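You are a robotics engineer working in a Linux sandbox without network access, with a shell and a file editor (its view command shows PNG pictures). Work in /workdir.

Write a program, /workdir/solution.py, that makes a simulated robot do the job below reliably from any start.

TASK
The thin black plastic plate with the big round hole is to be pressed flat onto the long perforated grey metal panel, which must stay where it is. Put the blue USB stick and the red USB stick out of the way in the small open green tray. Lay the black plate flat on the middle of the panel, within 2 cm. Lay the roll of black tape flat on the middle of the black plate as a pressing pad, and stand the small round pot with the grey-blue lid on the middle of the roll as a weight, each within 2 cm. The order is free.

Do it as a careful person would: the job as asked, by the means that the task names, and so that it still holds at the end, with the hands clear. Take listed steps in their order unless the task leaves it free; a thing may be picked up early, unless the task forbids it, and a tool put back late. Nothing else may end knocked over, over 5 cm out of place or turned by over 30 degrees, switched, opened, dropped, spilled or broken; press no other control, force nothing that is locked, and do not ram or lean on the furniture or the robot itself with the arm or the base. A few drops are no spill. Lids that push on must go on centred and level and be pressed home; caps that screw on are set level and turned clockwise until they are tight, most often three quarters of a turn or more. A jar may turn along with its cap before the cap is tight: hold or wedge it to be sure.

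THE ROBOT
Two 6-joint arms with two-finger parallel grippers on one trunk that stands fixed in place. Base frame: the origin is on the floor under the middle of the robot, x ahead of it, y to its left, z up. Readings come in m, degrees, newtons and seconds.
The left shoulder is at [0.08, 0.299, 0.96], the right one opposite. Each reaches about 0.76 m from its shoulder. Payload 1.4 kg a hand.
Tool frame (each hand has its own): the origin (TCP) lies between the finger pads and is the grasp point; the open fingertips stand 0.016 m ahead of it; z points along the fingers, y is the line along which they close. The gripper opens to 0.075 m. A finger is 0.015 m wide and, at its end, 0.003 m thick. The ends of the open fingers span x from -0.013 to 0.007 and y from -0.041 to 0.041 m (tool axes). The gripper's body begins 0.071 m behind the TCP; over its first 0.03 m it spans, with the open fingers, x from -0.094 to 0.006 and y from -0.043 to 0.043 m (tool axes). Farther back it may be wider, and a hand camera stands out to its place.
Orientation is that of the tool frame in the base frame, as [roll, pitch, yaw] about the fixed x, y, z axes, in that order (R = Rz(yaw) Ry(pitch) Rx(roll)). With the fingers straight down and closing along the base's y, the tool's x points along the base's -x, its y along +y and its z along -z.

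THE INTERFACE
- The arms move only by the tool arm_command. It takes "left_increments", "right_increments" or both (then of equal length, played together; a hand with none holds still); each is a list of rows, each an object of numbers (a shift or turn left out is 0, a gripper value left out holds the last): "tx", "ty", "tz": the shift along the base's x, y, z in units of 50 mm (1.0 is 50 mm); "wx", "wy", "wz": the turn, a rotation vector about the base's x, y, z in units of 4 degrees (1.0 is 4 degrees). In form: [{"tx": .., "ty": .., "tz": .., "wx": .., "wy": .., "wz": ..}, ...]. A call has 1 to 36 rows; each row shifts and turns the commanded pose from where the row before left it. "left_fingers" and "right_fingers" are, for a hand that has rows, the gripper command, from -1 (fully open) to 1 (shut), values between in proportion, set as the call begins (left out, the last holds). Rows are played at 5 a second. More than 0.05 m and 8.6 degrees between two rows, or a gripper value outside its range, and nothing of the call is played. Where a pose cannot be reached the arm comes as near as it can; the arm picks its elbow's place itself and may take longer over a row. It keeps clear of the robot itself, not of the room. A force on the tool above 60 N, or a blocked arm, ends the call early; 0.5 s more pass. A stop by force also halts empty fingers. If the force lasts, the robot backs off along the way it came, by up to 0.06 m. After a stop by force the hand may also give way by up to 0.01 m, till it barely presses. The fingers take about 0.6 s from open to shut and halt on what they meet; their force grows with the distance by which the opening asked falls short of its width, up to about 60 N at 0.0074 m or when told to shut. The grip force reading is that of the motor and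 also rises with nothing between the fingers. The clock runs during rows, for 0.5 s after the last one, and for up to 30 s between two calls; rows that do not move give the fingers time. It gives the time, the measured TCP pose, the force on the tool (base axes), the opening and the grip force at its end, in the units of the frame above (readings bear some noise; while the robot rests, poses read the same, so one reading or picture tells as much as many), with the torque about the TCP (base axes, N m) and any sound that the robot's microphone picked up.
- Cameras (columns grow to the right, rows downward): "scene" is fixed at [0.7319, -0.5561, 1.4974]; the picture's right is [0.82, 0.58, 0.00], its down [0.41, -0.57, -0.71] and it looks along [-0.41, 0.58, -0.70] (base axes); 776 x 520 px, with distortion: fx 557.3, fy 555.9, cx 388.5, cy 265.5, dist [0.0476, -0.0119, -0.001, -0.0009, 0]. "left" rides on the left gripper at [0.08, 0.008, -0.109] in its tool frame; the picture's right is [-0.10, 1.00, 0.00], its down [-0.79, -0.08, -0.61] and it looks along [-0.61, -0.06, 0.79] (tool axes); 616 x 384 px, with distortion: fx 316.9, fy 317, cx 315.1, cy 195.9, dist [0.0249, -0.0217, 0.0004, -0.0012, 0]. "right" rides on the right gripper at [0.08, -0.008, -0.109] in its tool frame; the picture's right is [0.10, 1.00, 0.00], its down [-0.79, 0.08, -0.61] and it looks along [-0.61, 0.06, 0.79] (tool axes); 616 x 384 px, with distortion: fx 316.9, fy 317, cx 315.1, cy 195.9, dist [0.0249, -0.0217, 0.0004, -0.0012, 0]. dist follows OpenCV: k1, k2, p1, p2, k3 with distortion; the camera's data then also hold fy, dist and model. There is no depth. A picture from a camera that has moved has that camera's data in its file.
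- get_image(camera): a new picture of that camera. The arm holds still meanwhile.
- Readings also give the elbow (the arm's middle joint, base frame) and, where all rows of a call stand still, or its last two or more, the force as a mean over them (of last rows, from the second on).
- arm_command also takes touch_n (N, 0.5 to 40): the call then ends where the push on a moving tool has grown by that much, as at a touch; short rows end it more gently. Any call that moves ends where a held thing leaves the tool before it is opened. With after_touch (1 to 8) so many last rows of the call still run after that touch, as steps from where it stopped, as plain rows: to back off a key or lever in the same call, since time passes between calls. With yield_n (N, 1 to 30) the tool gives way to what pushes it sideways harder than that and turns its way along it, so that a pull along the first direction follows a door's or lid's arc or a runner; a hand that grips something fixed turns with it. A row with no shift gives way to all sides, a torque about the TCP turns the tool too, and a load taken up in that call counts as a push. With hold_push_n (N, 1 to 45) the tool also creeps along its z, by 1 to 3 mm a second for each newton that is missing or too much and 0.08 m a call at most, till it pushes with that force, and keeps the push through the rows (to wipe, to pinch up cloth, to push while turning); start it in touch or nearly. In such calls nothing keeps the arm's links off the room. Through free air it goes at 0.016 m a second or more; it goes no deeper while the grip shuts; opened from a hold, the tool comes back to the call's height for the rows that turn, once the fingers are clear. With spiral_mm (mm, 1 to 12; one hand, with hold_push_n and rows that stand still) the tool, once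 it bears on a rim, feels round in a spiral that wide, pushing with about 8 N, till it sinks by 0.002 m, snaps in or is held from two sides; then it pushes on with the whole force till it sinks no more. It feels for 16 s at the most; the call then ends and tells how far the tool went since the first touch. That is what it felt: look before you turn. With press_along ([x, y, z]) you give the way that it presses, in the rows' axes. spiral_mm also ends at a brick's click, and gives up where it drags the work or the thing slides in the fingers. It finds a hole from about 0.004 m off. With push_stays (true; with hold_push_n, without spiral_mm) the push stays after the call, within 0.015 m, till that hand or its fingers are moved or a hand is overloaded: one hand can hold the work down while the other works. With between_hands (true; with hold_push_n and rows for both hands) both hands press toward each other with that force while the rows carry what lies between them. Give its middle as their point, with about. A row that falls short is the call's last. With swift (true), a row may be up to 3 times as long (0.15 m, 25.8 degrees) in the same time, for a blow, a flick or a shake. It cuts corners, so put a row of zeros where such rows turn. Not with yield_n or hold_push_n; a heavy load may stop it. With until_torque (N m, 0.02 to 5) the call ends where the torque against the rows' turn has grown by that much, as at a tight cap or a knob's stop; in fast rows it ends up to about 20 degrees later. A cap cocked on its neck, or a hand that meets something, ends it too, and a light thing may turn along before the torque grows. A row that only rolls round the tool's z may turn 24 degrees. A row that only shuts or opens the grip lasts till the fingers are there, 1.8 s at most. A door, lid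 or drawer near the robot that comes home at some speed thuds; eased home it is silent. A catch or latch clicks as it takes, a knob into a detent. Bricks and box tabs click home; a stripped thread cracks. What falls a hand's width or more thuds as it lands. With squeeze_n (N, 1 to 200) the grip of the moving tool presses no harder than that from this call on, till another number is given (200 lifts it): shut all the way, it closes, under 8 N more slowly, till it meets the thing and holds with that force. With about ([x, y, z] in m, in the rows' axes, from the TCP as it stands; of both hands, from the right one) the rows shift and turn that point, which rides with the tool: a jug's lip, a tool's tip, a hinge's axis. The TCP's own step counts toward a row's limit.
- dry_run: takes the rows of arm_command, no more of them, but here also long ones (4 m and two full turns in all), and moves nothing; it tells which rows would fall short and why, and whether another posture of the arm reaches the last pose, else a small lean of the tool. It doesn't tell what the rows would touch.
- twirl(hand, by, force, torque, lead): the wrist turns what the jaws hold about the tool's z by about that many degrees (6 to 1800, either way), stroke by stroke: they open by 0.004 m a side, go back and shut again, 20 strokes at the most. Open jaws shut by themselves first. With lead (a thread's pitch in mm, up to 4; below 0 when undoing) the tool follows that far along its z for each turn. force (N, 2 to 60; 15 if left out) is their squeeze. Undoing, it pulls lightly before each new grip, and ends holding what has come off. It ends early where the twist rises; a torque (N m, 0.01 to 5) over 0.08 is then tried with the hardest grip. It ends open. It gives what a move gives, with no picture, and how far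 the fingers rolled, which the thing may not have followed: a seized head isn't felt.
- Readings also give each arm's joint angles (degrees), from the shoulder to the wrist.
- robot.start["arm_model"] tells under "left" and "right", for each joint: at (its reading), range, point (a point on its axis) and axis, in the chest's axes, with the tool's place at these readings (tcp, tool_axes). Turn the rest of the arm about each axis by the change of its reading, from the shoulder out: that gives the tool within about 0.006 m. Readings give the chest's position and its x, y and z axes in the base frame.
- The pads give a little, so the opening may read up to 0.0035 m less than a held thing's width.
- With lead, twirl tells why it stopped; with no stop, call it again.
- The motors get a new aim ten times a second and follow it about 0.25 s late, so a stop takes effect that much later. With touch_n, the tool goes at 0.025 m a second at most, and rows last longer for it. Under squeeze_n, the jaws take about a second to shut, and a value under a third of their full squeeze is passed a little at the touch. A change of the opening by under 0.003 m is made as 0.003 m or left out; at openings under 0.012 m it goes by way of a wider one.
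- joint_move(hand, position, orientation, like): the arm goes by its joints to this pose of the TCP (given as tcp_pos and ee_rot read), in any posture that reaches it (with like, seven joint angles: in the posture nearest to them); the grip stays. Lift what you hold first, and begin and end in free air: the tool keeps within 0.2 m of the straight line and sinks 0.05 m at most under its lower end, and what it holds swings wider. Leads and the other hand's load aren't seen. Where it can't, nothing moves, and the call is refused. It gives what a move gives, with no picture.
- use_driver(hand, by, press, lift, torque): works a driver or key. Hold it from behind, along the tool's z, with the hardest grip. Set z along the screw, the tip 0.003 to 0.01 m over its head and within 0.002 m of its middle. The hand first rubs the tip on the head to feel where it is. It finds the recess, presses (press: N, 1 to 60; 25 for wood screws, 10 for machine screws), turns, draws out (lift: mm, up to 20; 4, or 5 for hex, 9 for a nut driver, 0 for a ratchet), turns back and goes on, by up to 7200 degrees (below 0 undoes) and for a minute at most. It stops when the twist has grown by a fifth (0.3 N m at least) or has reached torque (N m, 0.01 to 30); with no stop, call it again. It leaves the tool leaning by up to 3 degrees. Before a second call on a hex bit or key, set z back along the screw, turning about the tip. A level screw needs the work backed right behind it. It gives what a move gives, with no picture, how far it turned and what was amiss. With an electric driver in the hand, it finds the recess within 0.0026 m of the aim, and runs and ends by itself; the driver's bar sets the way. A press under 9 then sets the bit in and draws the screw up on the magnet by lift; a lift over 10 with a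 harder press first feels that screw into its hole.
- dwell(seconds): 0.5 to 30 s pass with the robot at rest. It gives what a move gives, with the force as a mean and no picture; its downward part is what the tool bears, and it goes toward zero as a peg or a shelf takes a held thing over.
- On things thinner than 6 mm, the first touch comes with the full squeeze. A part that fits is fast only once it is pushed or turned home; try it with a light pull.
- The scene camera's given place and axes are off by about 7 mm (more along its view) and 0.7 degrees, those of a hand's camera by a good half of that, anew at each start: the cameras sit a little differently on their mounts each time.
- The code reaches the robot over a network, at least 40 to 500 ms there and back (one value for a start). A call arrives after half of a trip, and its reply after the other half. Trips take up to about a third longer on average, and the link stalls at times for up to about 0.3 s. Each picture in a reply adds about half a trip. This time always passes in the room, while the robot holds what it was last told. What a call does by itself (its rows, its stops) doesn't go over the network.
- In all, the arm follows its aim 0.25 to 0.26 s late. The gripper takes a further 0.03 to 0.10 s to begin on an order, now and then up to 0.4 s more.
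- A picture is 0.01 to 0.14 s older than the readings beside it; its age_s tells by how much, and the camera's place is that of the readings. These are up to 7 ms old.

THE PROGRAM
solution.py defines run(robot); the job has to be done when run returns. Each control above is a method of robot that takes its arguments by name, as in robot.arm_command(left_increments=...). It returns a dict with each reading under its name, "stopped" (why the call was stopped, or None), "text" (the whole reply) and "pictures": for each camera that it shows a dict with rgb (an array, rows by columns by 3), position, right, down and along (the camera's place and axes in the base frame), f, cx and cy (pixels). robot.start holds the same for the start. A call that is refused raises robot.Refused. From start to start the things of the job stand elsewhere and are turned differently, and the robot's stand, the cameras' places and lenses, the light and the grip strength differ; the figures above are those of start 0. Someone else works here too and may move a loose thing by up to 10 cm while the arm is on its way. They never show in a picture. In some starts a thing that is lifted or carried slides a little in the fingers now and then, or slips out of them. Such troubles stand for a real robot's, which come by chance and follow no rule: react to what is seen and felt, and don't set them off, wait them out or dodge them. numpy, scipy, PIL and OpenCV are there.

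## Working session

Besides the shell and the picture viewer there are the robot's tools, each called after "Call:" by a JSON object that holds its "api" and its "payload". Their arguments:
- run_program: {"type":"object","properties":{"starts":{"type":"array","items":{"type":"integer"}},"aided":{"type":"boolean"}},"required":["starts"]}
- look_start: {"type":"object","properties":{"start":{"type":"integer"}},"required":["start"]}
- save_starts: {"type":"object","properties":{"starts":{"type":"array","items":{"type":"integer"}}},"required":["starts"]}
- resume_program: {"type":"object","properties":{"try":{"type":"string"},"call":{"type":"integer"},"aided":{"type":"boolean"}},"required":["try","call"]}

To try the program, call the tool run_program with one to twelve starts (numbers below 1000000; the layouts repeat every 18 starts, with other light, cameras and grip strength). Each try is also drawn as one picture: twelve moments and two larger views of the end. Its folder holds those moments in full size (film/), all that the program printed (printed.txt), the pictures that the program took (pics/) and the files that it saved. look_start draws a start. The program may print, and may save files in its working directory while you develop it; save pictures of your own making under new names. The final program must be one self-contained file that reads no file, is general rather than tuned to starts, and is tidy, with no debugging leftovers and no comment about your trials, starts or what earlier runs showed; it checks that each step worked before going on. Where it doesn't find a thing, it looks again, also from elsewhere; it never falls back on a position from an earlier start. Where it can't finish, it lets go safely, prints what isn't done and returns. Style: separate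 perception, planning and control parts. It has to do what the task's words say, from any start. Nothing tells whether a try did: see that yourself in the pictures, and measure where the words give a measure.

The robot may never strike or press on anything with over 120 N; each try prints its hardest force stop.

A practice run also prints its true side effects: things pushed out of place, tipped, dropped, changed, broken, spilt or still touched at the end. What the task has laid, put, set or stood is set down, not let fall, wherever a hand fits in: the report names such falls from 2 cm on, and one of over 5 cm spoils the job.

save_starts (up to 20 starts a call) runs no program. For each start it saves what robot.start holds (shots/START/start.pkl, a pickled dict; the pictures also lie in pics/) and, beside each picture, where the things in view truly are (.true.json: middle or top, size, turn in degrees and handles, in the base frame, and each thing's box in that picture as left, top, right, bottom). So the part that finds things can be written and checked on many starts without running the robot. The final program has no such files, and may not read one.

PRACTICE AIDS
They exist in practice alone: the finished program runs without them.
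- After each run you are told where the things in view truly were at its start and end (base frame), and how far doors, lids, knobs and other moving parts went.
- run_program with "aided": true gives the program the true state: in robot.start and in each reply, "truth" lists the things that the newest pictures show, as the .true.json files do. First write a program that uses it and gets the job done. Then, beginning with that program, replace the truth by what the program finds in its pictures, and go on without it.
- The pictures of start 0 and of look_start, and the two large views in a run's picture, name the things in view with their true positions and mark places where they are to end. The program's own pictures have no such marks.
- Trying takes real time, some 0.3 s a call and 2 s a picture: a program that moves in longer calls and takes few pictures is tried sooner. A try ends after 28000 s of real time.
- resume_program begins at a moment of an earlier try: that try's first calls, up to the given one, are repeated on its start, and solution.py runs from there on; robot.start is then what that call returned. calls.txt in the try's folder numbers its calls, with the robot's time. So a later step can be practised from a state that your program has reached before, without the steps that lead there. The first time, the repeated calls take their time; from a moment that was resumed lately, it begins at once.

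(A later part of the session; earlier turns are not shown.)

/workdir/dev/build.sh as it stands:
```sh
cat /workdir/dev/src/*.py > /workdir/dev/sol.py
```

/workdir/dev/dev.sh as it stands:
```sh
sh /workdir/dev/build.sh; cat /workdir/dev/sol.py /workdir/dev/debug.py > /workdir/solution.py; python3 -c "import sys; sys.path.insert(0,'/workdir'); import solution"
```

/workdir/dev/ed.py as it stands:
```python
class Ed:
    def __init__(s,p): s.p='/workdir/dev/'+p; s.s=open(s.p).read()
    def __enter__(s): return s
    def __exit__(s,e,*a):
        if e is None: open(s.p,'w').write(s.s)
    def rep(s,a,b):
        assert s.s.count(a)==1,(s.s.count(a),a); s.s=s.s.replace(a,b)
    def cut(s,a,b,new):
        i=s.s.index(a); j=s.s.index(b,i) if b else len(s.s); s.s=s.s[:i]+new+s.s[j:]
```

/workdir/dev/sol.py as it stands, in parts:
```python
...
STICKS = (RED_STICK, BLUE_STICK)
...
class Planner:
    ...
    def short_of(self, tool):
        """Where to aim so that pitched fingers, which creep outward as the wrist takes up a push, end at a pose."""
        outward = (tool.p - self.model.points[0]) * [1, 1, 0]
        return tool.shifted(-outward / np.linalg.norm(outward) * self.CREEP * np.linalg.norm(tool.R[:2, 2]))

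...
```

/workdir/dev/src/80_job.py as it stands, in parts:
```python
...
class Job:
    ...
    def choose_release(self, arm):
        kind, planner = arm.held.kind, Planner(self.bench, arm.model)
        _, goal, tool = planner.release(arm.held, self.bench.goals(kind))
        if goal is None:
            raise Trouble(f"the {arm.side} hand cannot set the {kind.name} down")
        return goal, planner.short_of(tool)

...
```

```bash
cd /workdir/dev; cat src/35_find.py
```

```text
def table_colour(view, panel):
    """The colour of the lit table top beside the panel, as this camera renders it."""
    rgb, free = view.top_view(panel, (0.5, 0.14), 5 * MM, view.rgb, view.free)
    bare = drawing([(rectangle(0.37, 0.16), 1)], (0.5, 0.14), 5 * MM) < 0.5
    pixels = rgb[bare & (free > 0.99)].astype(np.float32)
    brightness = pixels.sum(1)
    low, high = np.percentile(brightness, (55, 90))
    return np.median(pixels[(brightness >= low) & (brightness <= high)], axis=0)


def ramp(values, start, end):
    return np.clip((values - start) / (end - start), 0, 1)


def colour_cue(colour, rgb, table, step):
    """How much each pixel of a top view looks like the named colour, from 0 to 1."""
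    logs = np.log(cv2.GaussianBlur(rgb.astype(np.float32), (0, 0), 0.7) / table + 0.08) - np.log(1.08)
    light, red, blue = logs.mean(2), logs[..., 0] - logs[..., 1], logs[..., 2] - logs[..., 1]
    if colour == "red":
        return ramp(red, 0.15, 0.45)
    if colour == "blue":
        return ramp(blue, 0.12, 0.32) * ramp(blue + red, -0.08, 0.08)
    if colour == "green":
        return ramp(-red - blue, 0.12, 0.32) * ramp(-blue, -0.03, 0.05)
    if colour == "slate":
        return ramp(blue - red, 0.1, 0.22) * ramp(blue - red, 0.7, 0.55) * ramp(blue, 0.0, 0.07)
    if colour == "black":
        return ramp(light, -0.65, -1.15) * ramp(np.hypot(red, blue), 0.3, 0.18)
    broad = ndimage.grey_opening(light, 2 * int(4 * MM / step) + 1)
    return ramp(light - broad, 0.06, 0.2)


@dataclass(frozen=True, eq=False)
class Found:
    """A thing's pose, how well its colour and its edges matched, and the share of it in sight."""
    pose: Pose
    colour: float
    edges: float
    visible: float

    @property
    def score(self):
        return (self.colour + self.edges) / 2


class ThingFinder:
    """Finds things that lie flat by matching their models to a top view of one picture."""
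    RIM = 6 * MM

    def __init__(self, view):
        self.view = view

    def cue(self, kind, frame, half_size, step):
        rgb, free = self.view.top_view(frame, half_size, step, self.view.rgb, self.view.free)
        free = (free > 0.99).astype(np.float32)
        return (colour_cue(kind.colour, rgb, self.view.table, step) * free).astype(np.float32), free

    def candidates(self, kind, centre, spread, count=5):
        """Places that show the thing's markings, or else a patch of its colour and size, best first."""
        step, frame = 2 * MM, Pose.level(centre + UP * kind.height)
        width = np.ptp(kind.body.outline, axis=0).mean() / step
        if kind.core:
            rings = drawing([(ring, 1 + index % 2) for index, ring in enumerate(kind.markings)], kind.radius + self.RIM, step)
            field, _ = edges_from_above(self.view, frame, np.add(spread, kind.radius), step, 0.025)
            template = edge_field(rings, 0.1)
            response = cv2.matchTemplate(field, template, cv2.TM_CCORR) / (template ** 2).sum()
        else:
            cue, _ = self.cue(kind, frame, np.add(spread, kind.radius), step)
            response = cv2.GaussianBlur(cue, (0, 0), 0.25 * width) - cv2.GaussianBlur(cue, (0, 0), 0.8 * width)
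        rows, columns = np.nonzero((response == ndimage.maximum_filter(response, int(width))) & (response > 0.05))
        order = np.argsort(-response[rows, columns])[:count]
        offsets = (np.c_[columns, rows][order] - np.array(response.shape[::-1]) // 2) * step
        return centre + at_height(offsets, 0.0)

    def templates(self, kind, pose, half_size, step):
        """Where the thing's colour, its surroundings and its edges would show in the top view."""
        eye = self.view.pose.p - pose.p

        def cast(points):
            points = points @ pose.R.T
            flat = eye + (points - eye) * ((kind.height - eye[2]) / (points[:, 2:] - eye[2]))
            return cv2.convexHull(flat[:, :2].astype(np.float32))[:, 0]

        body = [(cast(kind.body.corners), 1)]
        if kind.hole is not None:
            body.append((cast(at_height(kind.hole, kind.height / 2)), 0))
        extra = [(cast(kind.extra.corners), 2)] if kind.extra else []
        markings = [(cast(at_height(line, kind.height)), 2 + index % 2) for index, line in enumerate(kind.markings)]
        edges = edge_field(drawing(extra + body + markings, half_size, step), 0.1)
        if kind.core:
            face, core, bore = (drawing([(ring, 1)], half_size, step) for ring, _ in markings)
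            return core - bore, face - cv2.dilate(core, np.ones((3, 3))), edges
        inside, whole = drawing(body, half_size, step), drawing(extra + body, half_size, step).clip(0, 1)
        reach = 2 * int(self.RIM / step) + 1
        outside = cv2.dilate(whole, cv2.getStructuringElement(cv2.MORPH_ELLIPSE, (reach, reach))) - whole
        return inside, outside, edges

    def fit(self, kind, centre, yaws, spread, step):
        """The best match among the given yaws, within `spread` of a place."""
        def match(image, template):
            return cv2.matchTemplate(image, template, cv2.TM_CCORR)

        eye = self.view.pose.p - centre
        slant = np.linalg.norm(eye[:2]) / max(eye[2] - kind.height, 0.02)
        half_size = step * np.ceil((kind.radius + self.RIM + kind.height * min(slant, 3)) / step + 2)
        window, frame = half_size + step * np.ceil(spread / step), Pose.level(centre + UP * kind.height)
        cue, free = self.cue(kind, frame, window, step)
        field, sharp = edges_from_above(self.view, frame, window, step, 0.025)
        best = None
        for yaw in yaws:
            inside, outside, edges = self.templates(kind, Pose.level(centre, yaw), half_size, step)
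            weight = (edges ** 2).sum(2)
            visible = match(sharp, weight) / weight.sum()
            colour = (match(cue, inside) / np.maximum(match(free, inside), 0.6 * inside.sum())
                      - match(cue, outside) / np.maximum(match(free, outside), 0.6 * outside.sum()))
            edge = match(field, edges) / (np.maximum(visible, 0.6) * weight.sum())
            score, offset = peak((colour + edge) / 2)
            if best is None or score > best.score:
                column, row = np.round(offset).astype(int) + len(edge) // 2
                best = Found(Pose.level(centre + [*offset * step, 0], yaw),
                             *(float(scores[row, column]) for scores in (colour, edge, visible)))
        return best

    def polish(self, kind, found):
        for turns, spread, step in ((np.arange(-2, 3) * 3 * DEG, 5 * MM, 1.2 * MM),
                                    (np.arange(-2, 3) * DEG, 2.4 * MM, 0.8 * MM)):
            found = self.fit(kind, found.pose.p, found.pose.yaw + (turns if kind.symmetry else np.zeros(1)), spread, step)
        return found

    def near(self, kind, centre, spread=30 * MM):
        """The best match close to a place on the thing's support, whatever its quality."""
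        yaws = np.arange(0, kind.symmetry, 9 * DEG) if kind.symmetry else [0.0]
        return self.fit(kind, np.asarray(centre, float), yaws, spread, 2 * MM)

    def search(self, kind, centre, spread):
        """The two best matches in a region of the support."""
        matches = [self.near(kind, place) for place in self.candidates(kind, np.asarray(centre, float), spread)]
        return sorted(matches, key=lambda found: -found.score)[:2]


class Spotter:
    """Finds the things of the job in calibrated views, each at the height of what it rests on."""
    WORK_TOP, VICINITY = (0.3, 0.65), (0.15, 0.15)
    GOOD_SCORE, FAIR_SCORE = 0.7, 0.55

    def __init__(self, bench):
        self.bench = bench

    def finder(self, view, kind):
        riders = self.bench.riders(kind, self.bench.poses[kind]) if kind in self.bench.poses else ()
        return ThingFinder(view.without([self.bench.poses[rider].to_world(rider.corners) for rider in riders]))

    def grounded(self, finder, kind, found):
        """A match moved along its line of sight onto its support, and polished there."""
        sight = finder.view.pose.p - found.pose.raised(kind.height).p
        rise = self.bench.support(kind, found.pose.p) - found.pose.p[2]
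        return finder.polish(kind, replace(found, pose=found.pose.shifted(sight / sight[2] * rise)))

    def confirm(self, view, kind):
        """The thing's pose if it shows, at least in part, close to where it is believed to be."""
        finder, pose = self.finder(view, kind), self.bench.poses[kind]
        turns = np.arange(-3, 4) * 6 * DEG if kind.symmetry else np.zeros(1)
        found = self.grounded(finder, kind, finder.fit(kind, pose.p, pose.yaw + turns, 16 * MM, 1.6 * MM))
        return found.pose if found.score > self.FAIR_SCORE and found.visible > 0.45 else None

    def search(self, view, kind):
        """The thing's pose if it shows well: round where it was last, or if that is unknown, anywhere."""
        finder, last = self.finder(view, kind), self.bench.poses.get(kind)
        middle, region = (last.p, self.VICINITY) if last else (self.bench.panel.p, self.WORK_TOP)
        matches = finder.search(kind, [*middle[:2], self.bench.table], region)
        for carrier in self.bench.carriers(kind):
            if carrier in self.bench.poses:
                matches += finder.search(kind, self.bench.poses[carrier].raised(carrier.deck).p, carrier.radius)
        matches = [self.grounded(finder, kind, found) for found in matches if found.score > 0.35]
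        matches = [found for found in matches if found.score * min(found.visible / 0.8, 1.0) > self.GOOD_SCORE]
        return max(matches, key=lambda found: found.score).pose if matches else None

    def slide(self, view, kind, pose):
        """How far below the given pose a held thing hangs; nil unless that shows clearly."""
        finder = ThingFinder(view)
        found = max((finder.fit(kind, pose.p - UP * drop, [pose.yaw], 4 * MM, MM)
                     for drop in np.arange(-4 * MM, kind.height, 2 * MM)), key=lambda match: match.score)
        drop = pose.p[2] - found.pose.p[2]
        return drop if found.score > self.GOOD_SCORE and drop > 3 * MM else 0.0

    def shows_in_tray(self, view, kind):
        """Whether a stick that is believed to lie in the tray shows there in part, or is under the other one."""
        if kind not in STICKS or not self.bench.is_placed(kind):
            return False
        if self.bench.is_placed(OTHER_STICK[kind]) and self.bench.outside(OTHER_STICK[kind], self.bench.poses[kind].p) < 0:
            return True
        cue, _ = ThingFinder(view).cue(kind, self.bench.poses[TRAY].raised(TRAY.height), TRAY.radius, MM)
        square_mm = (cue * drawing([(TRAY.body.outline, 1)], TRAY.radius, MM) > 0.6).sum()
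        return square_mm > 60
```

```bash
cd /workdir/dev; python - <<'E'
from ed import Ed
with Ed('src/80_job.py') as e:
    e.rep("return goal, planner.short_of(tool)","return goal, tool if kind in STICKS else planner.short_of(tool)")
E
sh dev.sh; python -c "import sol"
```

```text
(no output)
```

Call:
{"api": "run_program", "payload": {"starts": [42,43,44,45,46,47,48,49,50,51,52,57], "aided": true}}

```text
start 42: the program ran to its end; ended at 345 s after 198 calls; force stops 0; side effects: none; picture: runs/019_start42/film.png
truly, at the start (base frame, m): usb stick middle [0.579, 0.185, 0.727], turned 94.0 degrees; green sorting tray top [0.63, 0.411, 0.722], turned -4.0 degrees; usb stick middle [0.485, 0.219, 0.727], turned 94.0 degrees; black fan cover middle [0.41, 0.309, 0.723], turned 94.0 degrees; keyboard backing plate middle [0.518, 0.07, 0.722], turned 94.0 degrees; insulating tape middle [0.584, -0.207, 0.73], turned -59.0 degrees; thermal paste pot middle [0.549, -0.298, 0.734], turned 94.0 degrees; paste spreader middle [0.457, 0.508, 0.724], turned 169.0 degrees; paste pot lid middle [0.549, -0.298, 0.747], turned 94.0 degrees
truly, at the end (base frame, m): usb stick middle [0.648, 0.408, 0.729], turned -157.0 degrees; green sorting tray top [0.632, 0.411, 0.722], turned -4.0 degrees; usb stick middle [0.614, 0.416, 0.729], turned -134.0 degrees; black fan cover middle [0.526, 0.067, 0.725], turned 94.0 degrees; keyboard backing plate middle [0.519, 0.07, 0.722], turned 94.0 degrees; insulating tape middle [0.528, 0.069, 0.736], turned -35.0 degrees; thermal paste pot middle [0.527, 0.07, 0.759], turned 143.0 degrees; paste spreader middle [0.457, 0.508, 0.724], turned 169.0 degrees; paste pot lid middle [0.527, 0.07,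 0.772], turned 143.0 degrees; black brush middle [0.451, 0.617, 0.728], turned 176.0 degrees; green sorting tray middle [0.632, 0.411, 0.736], turned -4.0 degrees
truly, parts that move: top middle drawer unit drawer slides from 0 (shut) to 455 (open) mm: 0 at the start, 0 to 0 on the way, 0 at the end; laptop lid turns from 0 (shut) to 125 (open) degrees: -0 at the start, -0 to -0 on the way, -0 at the end; alcohol spray trigger turns from 0 (shut) to 20 (open) degrees: -0 at the start, -0 to -0 on the way, -0 at the end; middle middle drawer unit drawer slides from 0 (shut) to 455 (open) mm: 0 at the start, 0 to 0 on the way, 0 at the end; spray bottle trigger turns from 0 (shut) to 20 (open) degrees: -0 at the start, -0 to -0 on the way, -0 at the end
The red USB stick is in its place.
The blue USB stick is in its place.
The black plate is in its place.
The tape roll is in its place.
The pot is in its place.
The job is done.

start 43: the program ran to its end; ended at 351 s after 210 calls; force stops 0; side effects: none; picture: runs/019_start43/film.png
truly, at the start (base frame, m): usb stick middle [0.566, 0.195, 0.723], turned 93.0 degrees; green sorting tray top [0.636, 0.43, 0.718], turned -54.0 degrees; usb stick middle [0.473, 0.23, 0.724], turned 93.0 degrees; black fan cover middle [0.481, 0.365, 0.719], turned 93.0 degrees; keyboard backing plate middle [0.504, 0.081, 0.718], turned 93.0 degrees; insulating tape middle [0.579, -0.131, 0.727], turned -4.0 degrees; thermal paste pot middle [0.53, -0.288, 0.73], turned 93.0 degrees; paste spreader middle [0.447, 0.519, 0.72], turned 168.0 degrees; paste pot lid middle [0.53, -0.288, 0.744], turned 93.0 degrees
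truly, at the end (base frame, m): usb stick middle [0.639, 0.415, 0.729], turned 155.0 degrees; green sorting tray top [0.638, 0.425, 0.718], turned -51.0 degrees; usb stick middle [0.622, 0.441, 0.726], turned -176.0 degrees; black fan cover middle [0.506, 0.077, 0.721], turned 93.0 degrees; keyboard backing plate middle [0.504, 0.081, 0.718], turned 93.0 degrees; insulating tape middle [0.505, 0.079, 0.733], turned 49.0 degrees; thermal paste pot middle [0.504, 0.079, 0.755], turned 133.0 degrees; paste spreader middle [0.447, 0.519, 0.72], turned 168.0 degrees; paste pot lid middle [0.504, 0.079, 0.769], turned 133.0 degrees; black brush middle [0.443, 0.629, 0.724], turned 175.0 degrees; green sorting tray middle [0.638, 0.425, 0.732], turned -51.0 degrees
truly, parts that move: top middle drawer unit drawer slides from 0 (shut) to 455 (open) mm: 0 at the start, 0 to 0 on the way, 0 at the end; laptop lid turns from 0 (shut) to 125 (open) degrees: -0 at the start, -0 to -0 on the way, -0 at the end; alcohol spray trigger turns from 0 (shut) to 20 (open) degrees: -0 at the start, -0 to -0 on the way, -0 at the end; middle middle drawer unit drawer slides from 0 (shut) to 455 (open) mm: 0 at the start, 0 to 0 on the way, 0 at the end; spray bottle trigger turns from 0 (shut) to 20 (open) degrees: -0 at the start, -0 to -0 on the way, -0 at the end; bench scale tare button slides from 0 (shut) to 2 (open) mm: -0 at the start, -0 to -0 on the way, -0 at the end
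The red USB stick is in its place.
A step failed: the blue USB stick is no longer under the hand.
The blue USB stick is in its place.
The black plate is in its place.
The tape roll is in its place.
The pot is in its place.
The job is done.

start 44: the program ran to its end; ended at 78 s after 27 calls; force stops 0; side effects: none; picture: runs/019_start44/film.png
truly, at the start (base frame, m): usb stick middle [0.564, 0.195, 0.72], turned 93.0 degrees; green sorting tray top [0.649, 0.48, 0.715], turned 154.0 degrees; usb stick middle [0.472, 0.231, 0.72], turned 93.0 degrees; black fan cover middle [0.462, 0.42, 0.715], turned 93.0 degrees; keyboard backing plate middle [0.502, 0.081, 0.714], turned 93.0 degrees; insulating tape middle [0.474, -0.169, 0.723], turned 68.0 degrees; thermal paste pot middle [0.525, -0.288, 0.726], turned 93.0 degrees; paste spreader middle [0.449, 0.52, 0.716], turned 168.0 degrees; broken white clip middle [0.501, -0.043, 0.717], turned 103.0 degrees; green sorting tray middle [0.649, 0.48, 0.728], turned 154.0 degrees; black brush middle [0.445, 0.63, 0.72], turned 175.0 degrees; alcohol spray trigger middle [0.623, 0.648, 0.894], turned to -0.0 degrees (shut 0.0, open 20.0); paste pot lid middle [0.525, -0.288, 0.74], turned 93.0 degrees
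truly, at the end (base frame, m): usb stick middle [0.564, 0.195, 0.72], turned 93.0 degrees; green sorting tray top [0.649, 0.48, 0.715], turned 154.0 degrees; usb stick middle [0.472, 0.231, 0.72], turned 93.0 degrees; black fan cover middle [0.462, 0.42, 0.715], turned 93.0 degrees; keyboard backing plate middle [0.502, 0.081, 0.714], turned 93.0 degrees; insulating tape middle [0.474, -0.169, 0.723], turned 68.0 degrees; thermal paste pot middle [0.525, -0.288, 0.726], turned 93.0 degrees; broken white clip middle [0.501, -0.043, 0.717], turned 103.0 degrees; paste pot lid middle [0.525, -0.288, 0.74], turned 93.0 degrees; paste spreader middle [0.449, 0.52, 0.716], turned 168.0 degrees; white connector middle [0.736, -0.261, 0.911], turned 171.0 degrees; laptop lid middle [0.835, 0.17, 0.732], turned to -0.0 degrees (shut 0.0, open 125.0); black laptop middle [0.835, 0.17, 0.721], turned 90.0 degrees; 3.8 mm cross bit middle [0.89, -0.005, 0.918], turned -9.0 degrees; 3.1 mm cross bit middle [0.894, -0.019, 0.918], turned -12.0 degrees
truly, parts that move: alcohol spray trigger turns from 0 (shut) to 20 (open) degrees: -0 at the start, -0 to -0 on the way, -0 at the end; laptop lid turns from 0 (shut) to 125 (open) degrees: -0 at the start, -0 to -0 on the way, -0 at the end; top middle drawer unit drawer slides from 0 (shut) to 455 (open) mm: 0 at the start, 0 to 0 on the way, 0 at the end
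A step failed: the right arm cannot reach a pose.
A step failed: the right arm cannot reach a pose.
A step failed: the right arm cannot reach a pose.
A step failed: the right arm cannot reach a pose.
A step failed: the right arm cannot reach a pose.
A step failed: the right arm cannot reach a pose.
A step failed: the right arm cannot reach a pose.
A step failed: the right arm cannot reach a pose.
A step failed: the right arm cannot reach a pose.
A step failed: the right arm cannot reach a pose.
A step failed: the right arm cannot reach a pose.
A step failed: the right arm cannot reach a pose.
A step failed: the right arm cannot reach a pose.
A step failed: the right arm cannot reach a pose.
A step failed: the right arm cannot reach a pose.
A step failed: the right arm cannot reach a pose.
A step failed: the right arm cannot reach a pose.
A step failed: the right arm cannot reach a pose.
A step failed: the right arm cannot reach a pose.
A step failed: the right arm cannot reach a pose.
A step failed: the right arm cannot reach a pose.
A step failed: the right arm cannot reach a pose.
Not in place: red USB stick, blue USB stick, black plate, tape roll, pot

start 45: the program ran to its end; ended at 361 s after 197 calls; force stops 0; side effects: none; picture: runs/019_start45/film.png
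truly, at the start (base frame, m): usb stick middle [0.571, 0.084, 0.725], turned 88.0 degrees; green sorting tray top [0.652, 0.349, 0.721], turned 22.0 degrees; usb stick middle [0.482, 0.128, 0.726], turned 87.0 degrees; black fan cover middle [0.475, 0.287, 0.721], turned 87.0 degrees; keyboard backing plate middle [0.498, -0.023, 0.72], turned 87.0 degrees; insulating tape middle [0.538, -0.294, 0.729], turned 157.0 degrees; thermal paste pot middle [0.489, -0.393, 0.732], turned 87.0 degrees; paste spreader middle [0.485, 0.418, 0.722], turned 162.0 degrees; broken white clip middle [0.487, -0.147, 0.723], turned 98.0 degrees; green sorting tray middle [0.652, 0.349, 0.734], turned 22.0 degrees; black brush middle [0.491, 0.528, 0.726], turned 169.0 degrees
truly, at the end (base frame, m): usb stick middle [0.654, 0.366, 0.728], turned 176.0 degrees; green sorting tray top [0.649, 0.35, 0.721], turned 22.0 degrees; usb stick middle [0.633, 0.345, 0.728], turned 154.0 degrees; black fan cover middle [0.51, -0.025, 0.723], turned 89.0 degrees; keyboard backing plate middle [0.499, -0.024, 0.72], turned 87.0 degrees; insulating tape middle [0.507, -0.024, 0.735], turned -115.0 degrees; thermal paste pot middle [0.508, -0.025, 0.757], turned 107.0 degrees; paste spreader middle [0.485, 0.418, 0.722], turned 162.0 degrees; black brush middle [0.491, 0.528, 0.726], turned 169.0 degrees; paste pot lid middle [0.508, -0.025, 0.771], turned 107.0 degrees; alcohol spray trigger middle [0.669, 0.53, 0.899], turned to -0.0 degrees (shut 0.0, open 20.0); green sorting tray middle [0.649, 0.35, 0.734], turned 22.0 degrees
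truly, parts that move: laptop lid turns from 0 (shut) to 125 (open) degrees: -0 at the start, -0 to -0 on the way, -0 at the end; top middle drawer unit drawer slides from 0 (shut) to 455 (open) mm: 0 at the start, 0 to 0 on the way, 0 at the end; alcohol spray trigger turns from 0 (shut) to 20 (open) degrees: -0 at the start, -0 to -0 on the way, -0 at the end; spray bottle trigger turns from 0 (shut) to 20 (open) degrees: -0 at the start, -0 to -0 on the way, -0 at the end
The red USB stick is in its place.
The blue USB stick is in its place.
The black plate is in its place.
The tape roll is in its place.
The pot is in its place.
The job is done.

start 46: the program ran to its end; ended at 409 s after 228 calls; force stops 0; side effects: none; picture: runs/019_start46/film.png
truly, at the start (base frame, m): usb stick middle [0.511, 0.194, 0.73], turned 96.0 degrees; green sorting tray top [0.522, 0.383, 0.725], turned -5.0 degrees; usb stick middle [0.416, 0.225, 0.73], turned 96.0 degrees; black fan cover middle [0.344, 0.397, 0.725], turned 96.0 degrees; keyboard backing plate middle [0.455, 0.077, 0.724], turned 96.0 degrees; insulating tape middle [0.408, -0.154, 0.733], turned 15.0 degrees; thermal paste pot middle [0.5, -0.289, 0.736], turned 96.0 degrees; broken white clip middle [0.462, -0.047, 0.727], turned 106.0 degrees; green sorting tray middle [0.522, 0.383, 0.738], turned -5.0 degrees; paste spreader middle [0.376, 0.512, 0.726], turned 171.0 degrees; paste pot lid middle [0.5, -0.289, 0.75], turned 96.0 degrees; black brush middle [0.366, 0.621, 0.73], turned 178.0 degrees
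truly, at the end (base frame, m): usb stick middle [0.535, 0.375, 0.732], turned -154.0 degrees; green sorting tray top [0.522, 0.383, 0.725], turned -5.0 degrees; usb stick middle [0.502, 0.384, 0.732], turned -134.0 degrees; black fan cover middle [0.455, 0.072, 0.727], turned 97.0 degrees; keyboard backing plate middle [0.455, 0.077, 0.724], turned 96.0 degrees; insulating tape middle [0.453, 0.072, 0.739], turned 42.0 degrees; thermal paste pot middle [0.458, 0.076, 0.761], turned 115.0 degrees; paste spreader middle [0.376, 0.512, 0.726], turned 171.0 degrees; green sorting tray middle [0.522, 0.383, 0.738], turned -5.0 degrees; paste pot lid middle [0.458, 0.076, 0.775], turned 115.0 degrees
truly, parts that move: laptop lid turns from 0 (shut) to 125 (open) degrees: -0 at the start, -0 to -0 on the way, -0 at the end; top middle drawer unit drawer slides from 0 (shut) to 455 (open) mm: 0 at the start, 0 to 0 on the way, 0 at the end; alcohol spray trigger turns from 0 (shut) to 20 (open) degrees: -0 at the start, -0 to -0 on the way, -0 at the end; bench scale tare button slides from 0 (shut) to 2 (open) mm: -0 at the start, -0 to -0 on the way, -0 at the end
The red USB stick is in its place.
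The blue USB stick is in its place.
A step failed: the black plate is no longer under the hand.
The black plate is in its place.
The tape roll is in its place.
The pot is in its place.
The job is done.

start 47: the program ran to its end; ended at 340 s after 196 calls; force stops 0; side effects: none; picture: runs/019_start47/film.png
truly, at the start (base frame, m): usb stick middle [0.497, 0.231, 0.732], turned 94.0 degrees; green sorting tray top [0.529, 0.42, 0.727], turned -173.0 degrees; usb stick middle [0.404, 0.265, 0.732], turned 94.0 degrees; black fan cover middle [0.321, 0.402, 0.728], turned 94.0 degrees; keyboard backing plate middle [0.438, 0.116, 0.727], turned 94.0 degrees; insulating tape middle [0.478, -0.127, 0.735], turned -133.0 degrees; thermal paste pot middle [0.47, -0.252, 0.739], turned 94.0 degrees; broken white clip middle [0.441, -0.008, 0.729], turned 104.0 degrees; paste spreader middle [0.374, 0.553, 0.729], turned 169.0 degrees; green sorting tray middle [0.529, 0.42, 0.741], turned -173.0 degrees; paste pot lid middle [0.47, -0.252, 0.752], turned 94.0 degrees; alcohol spray trigger middle [0.544, 0.686, 0.906], turned to -0.0 degrees (shut 0.0, open 20.0); black brush middle [0.367, 0.663, 0.733], turned 176.0 degrees; alcohol spray middle [0.575, 0.688, 0.838], turned 4.0 degrees
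truly, at the end (base frame, m): usb stick middle [0.542, 0.417, 0.734], turned -144.0 degrees; green sorting tray top [0.531, 0.421, 0.727], turned -173.0 degrees; usb stick middle [0.512, 0.419, 0.734], turned -122.0 degrees; black fan cover middle [0.441, 0.114, 0.73], turned 94.0 degrees; keyboard backing plate middle [0.439, 0.116, 0.727], turned 94.0 degrees; insulating tape middle [0.441, 0.116, 0.741], turned -39.0 degrees; thermal paste pot middle [0.447, 0.119, 0.764], turned 113.0 degrees; paste spreader middle [0.374, 0.553, 0.729], turned 169.0 degrees; paste pot lid middle [0.447, 0.119, 0.777], turned 113.0 degrees; green sorting tray middle [0.531, 0.421, 0.741], turned -173.0 degrees; black brush middle [0.367, 0.663, 0.733], turned 176.0 degrees; white connector middle [0.685, -0.224, 0.924], turned 169.0 degrees; broken white clip middle [0.441, -0.008, 0.729], turned 104.0 degrees
truly, parts that move: alcohol spray trigger turns from 0 (shut) to 20 (open) degrees: -0 at the start, -0 to -0 on the way, -0 at the end; laptop lid turns from 0 (shut) to 125 (open) degrees: -0 at the start, -0 to -0 on the way, -0 at the end; top middle drawer unit drawer slides from 0 (shut) to 455 (open) mm: 0 at the start, 0 to 0 on the way, 0 at the end; bench scale tare button slides from 0 (shut) to 2 (open) mm: -0 at the start, -0 to -0 on the way, -0 at the end; middle middle drawer unit drawer slides from 0 (shut) to 455 (open) mm: 0 at the start, 0 to 0 on the way, 0 at the end
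The red USB stick is in its place.
The blue USB stick is in its place.
The black plate is in its place.
The tape roll is in its place.
The pot is in its place.
The job is done.

start 48: the program ran to its end; ended at 406 s after 205 calls; force stops 0; side effects: none; picture: runs/019_start48/film.png
truly, at the start (base frame, m): usb stick middle [0.532, 0.122, 0.728], turned 84.0 degrees; green sorting tray top [0.664, 0.326, 0.723], turned -157.0 degrees; usb stick middle [0.445, 0.171, 0.728], turned 84.0 degrees; black fan cover middle [0.53, 0.276, 0.724], turned 84.0 degrees; keyboard backing plate middle [0.452, 0.019, 0.723], turned 84.0 degrees; insulating tape middle [0.373, -0.211, 0.731], turned -78.0 degrees; thermal paste pot middle [0.419, -0.349, 0.735], turned 84.0 degrees; broken white clip middle [0.433, -0.103, 0.725], turned 94.0 degrees; paste spreader middle [0.467, 0.461, 0.725], turned 159.0 degrees; paste pot lid middle [0.419, -0.349, 0.748], turned 84.0 degrees; green sorting tray middle [0.664, 0.326, 0.737], turned -157.0 degrees; black brush middle [0.48, 0.57, 0.729], turned 166.0 degrees; white connector middle [0.622, -0.343, 0.92], turned 135.0 degrees
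truly, at the end (base frame, m): usb stick middle [0.662, 0.339, 0.73], turned -157.0 degrees; green sorting tray top [0.664, 0.327, 0.723], turned -159.0 degrees; usb stick middle [0.656, 0.313, 0.73], turned 1.0 degrees; black fan cover middle [0.456, 0.015, 0.726], turned 84.0 degrees; keyboard backing plate middle [0.453, 0.019, 0.723], turned 84.0 degrees; insulating tape middle [0.456, 0.015, 0.737], turned 5.0 degrees; thermal paste pot middle [0.463, 0.019, 0.76], turned 94.0 degrees; white connector middle [0.622, -0.343, 0.92], turned 135.0 degrees; paste spreader middle [0.467, 0.461, 0.725], turned 159.0 degrees; power jack lead middle [0.651, -0.43, 0.918]; broken white clip middle [0.433, -0.103, 0.725], turned 94.0 degrees; black brush middle [0.48, 0.57, 0.729], turned 166.0 degrees; power jack middle [0.654, -0.52, 0.902], turned 101.0 degrees; paste pot lid middle [0.463, 0.019, 0.773], turned 94.0 degrees; alcohol spray trigger middle [0.658, 0.561, 0.902], turned to -0.0 degrees (shut 0.0, open 20.0); purple lid middle [0.66, -0.566, 0.891], turned 80.0 degrees
truly, parts that move: laptop lid turns from 0 (shut) to 125 (open) degrees: -0 at the start, -0 to -0 on the way, -0 at the end; top middle drawer unit drawer slides from 0 (shut) to 455 (open) mm: 0 at the start, 0 to 0 on the way, 0 at the end; alcohol spray trigger turns from 0 (shut) to 20 (open) degrees: -0 at the start, -0 to -0 on the way, -0 at the end
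The red USB stick is in its place.
The blue USB stick is in its place.
The black plate is in its place.
The tape roll is in its place.
The pot is in its place.
The job is done.

start 49: the program ran to its end; ended at 356 s after 210 calls; force stops 0; side effects: none; picture: runs/019_start49/film.png
truly, at the start (base frame, m): usb stick middle [0.55, 0.107, 0.718], turned 87.0 degrees; green sorting tray top [0.604, 0.388, 0.713], turned -142.0 degrees; usb stick middle [0.461, 0.152, 0.718], turned 87.0 degrees; black fan cover middle [0.454, 0.274, 0.713], turned 87.0 degrees; keyboard backing plate middle [0.477, 0.0, 0.712], turned 87.0 degrees; insulating tape middle [0.427, -0.24, 0.721], turned 97.0 degrees; thermal paste pot middle [0.463, -0.369, 0.724], turned 87.0 degrees; broken white clip middle [0.464, -0.123, 0.715], turned 97.0 degrees; paste pot lid middle [0.463, -0.369, 0.738], turned 87.0 degrees; paste spreader middle [0.467, 0.442, 0.714], turned 162.0 degrees; green sorting tray middle [0.604, 0.388, 0.726], turned -142.0 degrees; white connector middle [0.667, -0.37, 0.91], turned -177.0 degrees
truly, at the end (base frame, m): usb stick middle [0.604, 0.405, 0.72], turned -177.0 degrees; green sorting tray top [0.604, 0.393, 0.713], turned -143.0 degrees; usb stick middle [0.584, 0.379, 0.72], turned 145.0 degrees; black fan cover middle [0.483, -0.004, 0.715], turned 87.0 degrees; keyboard backing plate middle [0.477, 0.0, 0.712], turned 87.0 degrees; insulating tape middle [0.481, -0.005, 0.727], turned -177.0 degrees; thermal paste pot middle [0.482, -0.002, 0.749], turned 98.0 degrees; paste spreader middle [0.467, 0.442, 0.714], turned 162.0 degrees; white connector middle [0.667, -0.37, 0.91], turned -177.0 degrees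; black brush middle [0.474, 0.552, 0.718], turned 169.0 degrees; green sorting tray middle [0.604, 0.393, 0.726], turned -143.0 degrees; alcohol spray trigger middle [0.652, 0.552, 0.892], turned to -0.0 degrees (shut 0.0, open 20.0); power jack lead middle [0.709, -0.439, 0.908]; paste pot lid middle [0.482, -0.002, 0.763], turned 98.0 degrees
truly, parts that move: top middle drawer unit drawer slides from 0 (shut) to 455 (open) mm: 0 at the start, 0 to 0 on the way, 0 at the end; laptop lid turns from 0 (shut) to 125 (open) degrees: -0 at the start, -0 to -0 on the way, -0 at the end; alcohol spray trigger turns from 0 (shut) to 20 (open) degrees: -0 at the start, -0 to -0 on the way, -0 at the end
The red USB stick is in its place.
The blue USB stick is in its place.
The black plate is in its place.
The tape roll is in its place.
The pot is in its place.
The job is done.

start 50: the program ran to its end; ended at 359 s after 206 calls; force stops 0; side effects: none; picture: runs/019_start50/film.png
truly, at the start (base frame, m): usb stick middle [0.509, 0.22, 0.729], turned 92.0 degrees; green sorting tray top [0.582, 0.376, 0.724], turned 8.0 degrees; usb stick middle [0.416, 0.256, 0.73], turned 92.0 degrees; black fan cover middle [0.341, 0.41, 0.725], turned 92.0 degrees; keyboard backing plate middle [0.446, 0.107, 0.724], turned 92.0 degrees; insulating tape middle [0.51, -0.159, 0.733], turned 37.0 degrees; thermal paste pot middle [0.467, -0.262, 0.736], turned 92.0 degrees; paste pot lid middle [0.467, -0.262, 0.75], turned 92.0 degrees; green sorting tray middle [0.582, 0.376, 0.738], turned 8.0 degrees; paste spreader middle [0.394, 0.546, 0.726], turned 167.0 degrees
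truly, at the end (base frame, m): usb stick middle [0.596, 0.373, 0.732], turned -142.0 degrees; green sorting tray top [0.582, 0.376, 0.724], turned 8.0 degrees; usb stick middle [0.561, 0.373, 0.732], turned -122.0 degrees; black fan cover middle [0.456, 0.105, 0.727], turned 92.0 degrees; keyboard backing plate middle [0.448, 0.106, 0.724], turned 92.0 degrees; insulating tape middle [0.457, 0.105, 0.739], turned 58.0 degrees; thermal paste pot middle [0.459, 0.107, 0.761], turned 131.0 degrees; paste spreader middle [0.394, 0.546, 0.726], turned 167.0 degrees; paste pot lid middle [0.459, 0.107, 0.775], turned 131.0 degrees; green sorting tray middle [0.582, 0.376, 0.738], turned 8.0 degrees; power jack middle [0.724, -0.396, 0.903], turned 101.0 degrees; white connector middle [0.726, -0.227, 0.921], turned 173.0 degrees
truly, parts that move: laptop lid turns from 0 (shut) to 125 (open) degrees: -0 at the start, -0 to -0 on the way, -0 at the end; top middle drawer unit drawer slides from 0 (shut) to 455 (open) mm: 0 at the start, 0 to 0 on the way, 0 at the end; alcohol spray trigger turns from 0 (shut) to 20 (open) degrees: -0 at the start, -0 to -0 on the way, -0 at the end; middle middle drawer unit drawer slides from 0 (shut) to 455 (open) mm: 0 at the start, 0 to 0 on the way, 0 at the end
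The red USB stick is in its place.
The blue USB stick is in its place.
The black plate is in its place.
The tape roll is in its place.
The pot is in its place.
The job is done.

start 51: the program ran to its end; ended at 406 s after 205 calls; force stops 0; side effects: none; picture: runs/019_start51/film.png
truly, at the start (base frame, m): usb stick middle [0.5, 0.143, 0.718], turned 93.0 degrees; green sorting tray top [0.546, 0.359, 0.713], turned 41.0 degrees; usb stick middle [0.407, 0.178, 0.718], turned 93.0 degrees; black fan cover middle [0.352, 0.351, 0.714], turned 93.0 degrees; keyboard backing plate middle [0.438, 0.029, 0.713], turned 93.0 degrees; insulating tape middle [0.534, -0.225, 0.721], turned -65.0 degrees; thermal paste pot middle [0.465, -0.34, 0.725], turned 93.0 degrees; broken white clip middle [0.439, -0.095, 0.715], turned 103.0 degrees; paste pot lid middle [0.465, -0.34, 0.738], turned 93.0 degrees; paste spreader middle [0.382, 0.467, 0.715], turned 168.0 degrees; green sorting tray middle [0.546, 0.359, 0.727], turned 41.0 degrees; alcohol spray trigger middle [0.554, 0.597, 0.892], turned to -0.0 degrees (shut 0.0, open 20.0); black brush middle [0.377, 0.577, 0.719], turned 175.0 degrees
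truly, at the end (base frame, m): usb stick middle [0.551, 0.374, 0.72], turned -170.0 degrees; green sorting tray top [0.544, 0.36, 0.713], turned 42.0 degrees; usb stick middle [0.532, 0.349, 0.72], turned 171.0 degrees; black fan cover middle [0.444, 0.031, 0.716], turned 93.0 degrees; keyboard backing plate middle [0.438, 0.029, 0.713], turned 93.0 degrees; insulating tape middle [0.451, 0.032, 0.727], turned -56.0 degrees; thermal paste pot middle [0.453, 0.033, 0.75], turned 122.0 degrees; paste spreader middle [0.382, 0.467, 0.715], turned 168.0 degrees; green sorting tray middle [0.544, 0.36, 0.727], turned 42.0 degrees; black brush middle [0.377, 0.577, 0.719], turned 175.0 degrees; alcohol spray trigger middle [0.554, 0.597, 0.892], turned to -0.0 degrees (shut 0.0, open 20.0); paste pot lid middle [0.453, 0.033, 0.763], turned 122.0 degrees; alcohol spray middle [0.585, 0.598, 0.824], turned 3.0 degrees
truly, parts that move: alcohol spray trigger turns from 0 (shut) to 20 (open) degrees: -0 at the start, -0 to -0 on the way, -0 at the end; laptop lid turns from 0 (shut) to 125 (open) degrees: -0 at the start, -0 to -0 on the way, -0 at the end; top middle drawer unit drawer slides from 0 (shut) to 455 (open) mm: 0 at the start, 0 to 0 on the way, 0 at the end; bench scale tare button slides from 0 (shut) to 2 (open) mm: -0 at the start, -0 to -0 on the way, -0 at the end; spray bottle trigger turns from 0 (shut) to 20 (open) degrees: -0 at the start, -0 to -0 on the way, -0 at the end
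The red USB stick is in its place.
The blue USB stick is in its place.
A step failed: the black plate is no longer under the hand.
The black plate is in its place.
The tape roll is in its place.
The pot is in its place.
The job is done.

start 52: the program ran to its end; ended at 352 s after 195 calls; force stops 0; side effects: none; picture: runs/019_start52/film.png
truly, at the start (base frame, m): usb stick middle [0.504, 0.168, 0.734], turned 96.0 degrees; green sorting tray top [0.559, 0.343, 0.729], turned -78.0 degrees; usb stick middle [0.41, 0.199, 0.734], turned 95.0 degrees; black fan cover middle [0.331, 0.316, 0.729], turned 95.0 degrees; keyboard backing plate middle [0.447, 0.052, 0.728], turned 95.0 degrees; insulating tape middle [0.541, -0.224, 0.737], turned -55.0 degrees; thermal paste pot middle [0.489, -0.316, 0.74], turned 95.0 degrees; paste spreader middle [0.373, 0.487, 0.73], turned 170.0 degrees; green sorting tray middle [0.559, 0.343, 0.742], turned -78.0 degrees; paste pot lid middle [0.489, -0.316, 0.754], turned 95.0 degrees
truly, at the end (base frame, m): usb stick middle [0.551, 0.354, 0.736], turned -110.0 degrees; green sorting tray top [0.56, 0.343, 0.729], turned -79.0 degrees; usb stick middle [0.562, 0.325, 0.736], turned -133.0 degrees; black fan cover middle [0.449, 0.048, 0.731], turned 95.0 degrees; keyboard backing plate middle [0.447, 0.052, 0.728], turned 95.0 degrees; insulating tape middle [0.455, 0.051, 0.743], turned -34.0 degrees; thermal paste pot middle [0.46, 0.055, 0.765], turned 115.0 degrees; paste spreader middle [0.373, 0.487, 0.73], turned 170.0 degrees; green sorting tray middle [0.56, 0.343, 0.742], turned -79.0 degrees; paste pot lid middle [0.46, 0.055, 0.779], turned 115.0 degrees; black brush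 middle [0.364, 0.597, 0.734], turned 177.0 degrees; white connector middle [0.69, -0.281, 0.925], turned 175.0 degrees; broken white clip middle [0.453, -0.072, 0.731], turned 106.0 degrees; power jack lead middle [0.742, -0.348, 0.923]
truly, parts that move: laptop lid turns from 0 (shut) to 125 (open) degrees: -0 at the start, -0 to -0 on the way, -0 at the end; top middle drawer unit drawer slides from 0 (shut) to 455 (open) mm: 0 at the start, 0 to 0 on the way, 0 at the end; alcohol spray trigger turns from 0 (shut) to 20 (open) degrees: -0 at the start, -0 to -0 on the way, -0 at the end; middle middle drawer unit drawer slides from 0 (shut) to 455 (open) mm: 0 at the start, 0 to 0 on the way, 0 at the end
The red USB stick is in its place.
The blue USB stick is in its place.
The black plate is in its place.
The tape roll is in its place.
The pot is in its place.
The job is done.

start 57: the program ran to its end; ended at 343 s after 197 calls; force stops 0; side effects: none; picture: runs/019_start57/film.png
truly, at the start (base frame, m): usb stick middle [0.528, 0.144, 0.734], turned 90.0 degrees; green sorting tray top [0.666, 0.38, 0.729], turned 108.0 degrees; usb stick middle [0.437, 0.185, 0.734], turned 89.0 degrees; black fan cover middle [0.479, 0.326, 0.73], turned 89.0 degrees; keyboard backing plate middle [0.459, 0.034, 0.729], turned 89.0 degrees; insulating tape middle [0.486, -0.188, 0.737], turned -129.0 degrees; thermal paste pot middle [0.462, -0.336, 0.741], turned 89.0 degrees; broken white clip middle [0.452, -0.09, 0.731], turned 100.0 degrees; paste spreader middle [0.43, 0.475, 0.731], turned 164.0 degrees; green sorting tray middle [0.666, 0.38, 0.743], turned 108.0 degrees; black brush middle [0.433, 0.585, 0.735], turned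 171.0 degrees; paste pot lid middle [0.462, -0.336, 0.754], turned 89.0 degrees; alcohol spray trigger middle [0.611, 0.593, 0.908], turned to -0.0 degrees (shut 0.0, open 20.0)
truly, at the end (base frame, m): usb stick middle [0.668, 0.372, 0.736], turned 153.0 degrees; green sorting tray top [0.667, 0.378, 0.729], turned 107.0 degrees; usb stick middle [0.656, 0.41, 0.736], turned -176.0 degrees; black fan cover middle [0.461, 0.029, 0.732], turned 89.0 degrees; keyboard backing plate middle [0.461, 0.032, 0.729], turned 89.0 degrees; insulating tape middle [0.459, 0.027, 0.743], turned -40.0 degrees; thermal paste pot middle [0.461, 0.029, 0.766], turned 119.0 degrees; paste spreader middle [0.43, 0.475, 0.731], turned 164.0 degrees; white connector middle [0.659, -0.309, 0.926], turned 130.0 degrees; black brush middle [0.433, 0.585, 0.735], turned 171.0 degrees; paste pot lid middle [0.461, 0.029, 0.779], turned 119.0 degrees; power jack lead middle [0.69, -0.395, 0.924]; alcohol spray trigger middle [0.611, 0.593, 0.908], turned to -0.0 degrees (shut 0.0, open 20.0)
truly, parts that move: alcohol spray trigger turns from 0 (shut) to 20 (open) degrees: -0 at the start, -0 to -0 on the way, -0 at the end; laptop lid turns from 0 (shut) to 125 (open) degrees: -0 at the start, -0 to -0 on the way, -0 at the end; top middle drawer unit drawer slides from 0 (shut) to 455 (open) mm: 0 at the start, 0 to 0 on the way, 0 at the end
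The red USB stick is in its place.
The blue USB stick is in its place.
The black plate is in its place.
The tape roll is in its place.
The pot is in its place.
The job is done.
```

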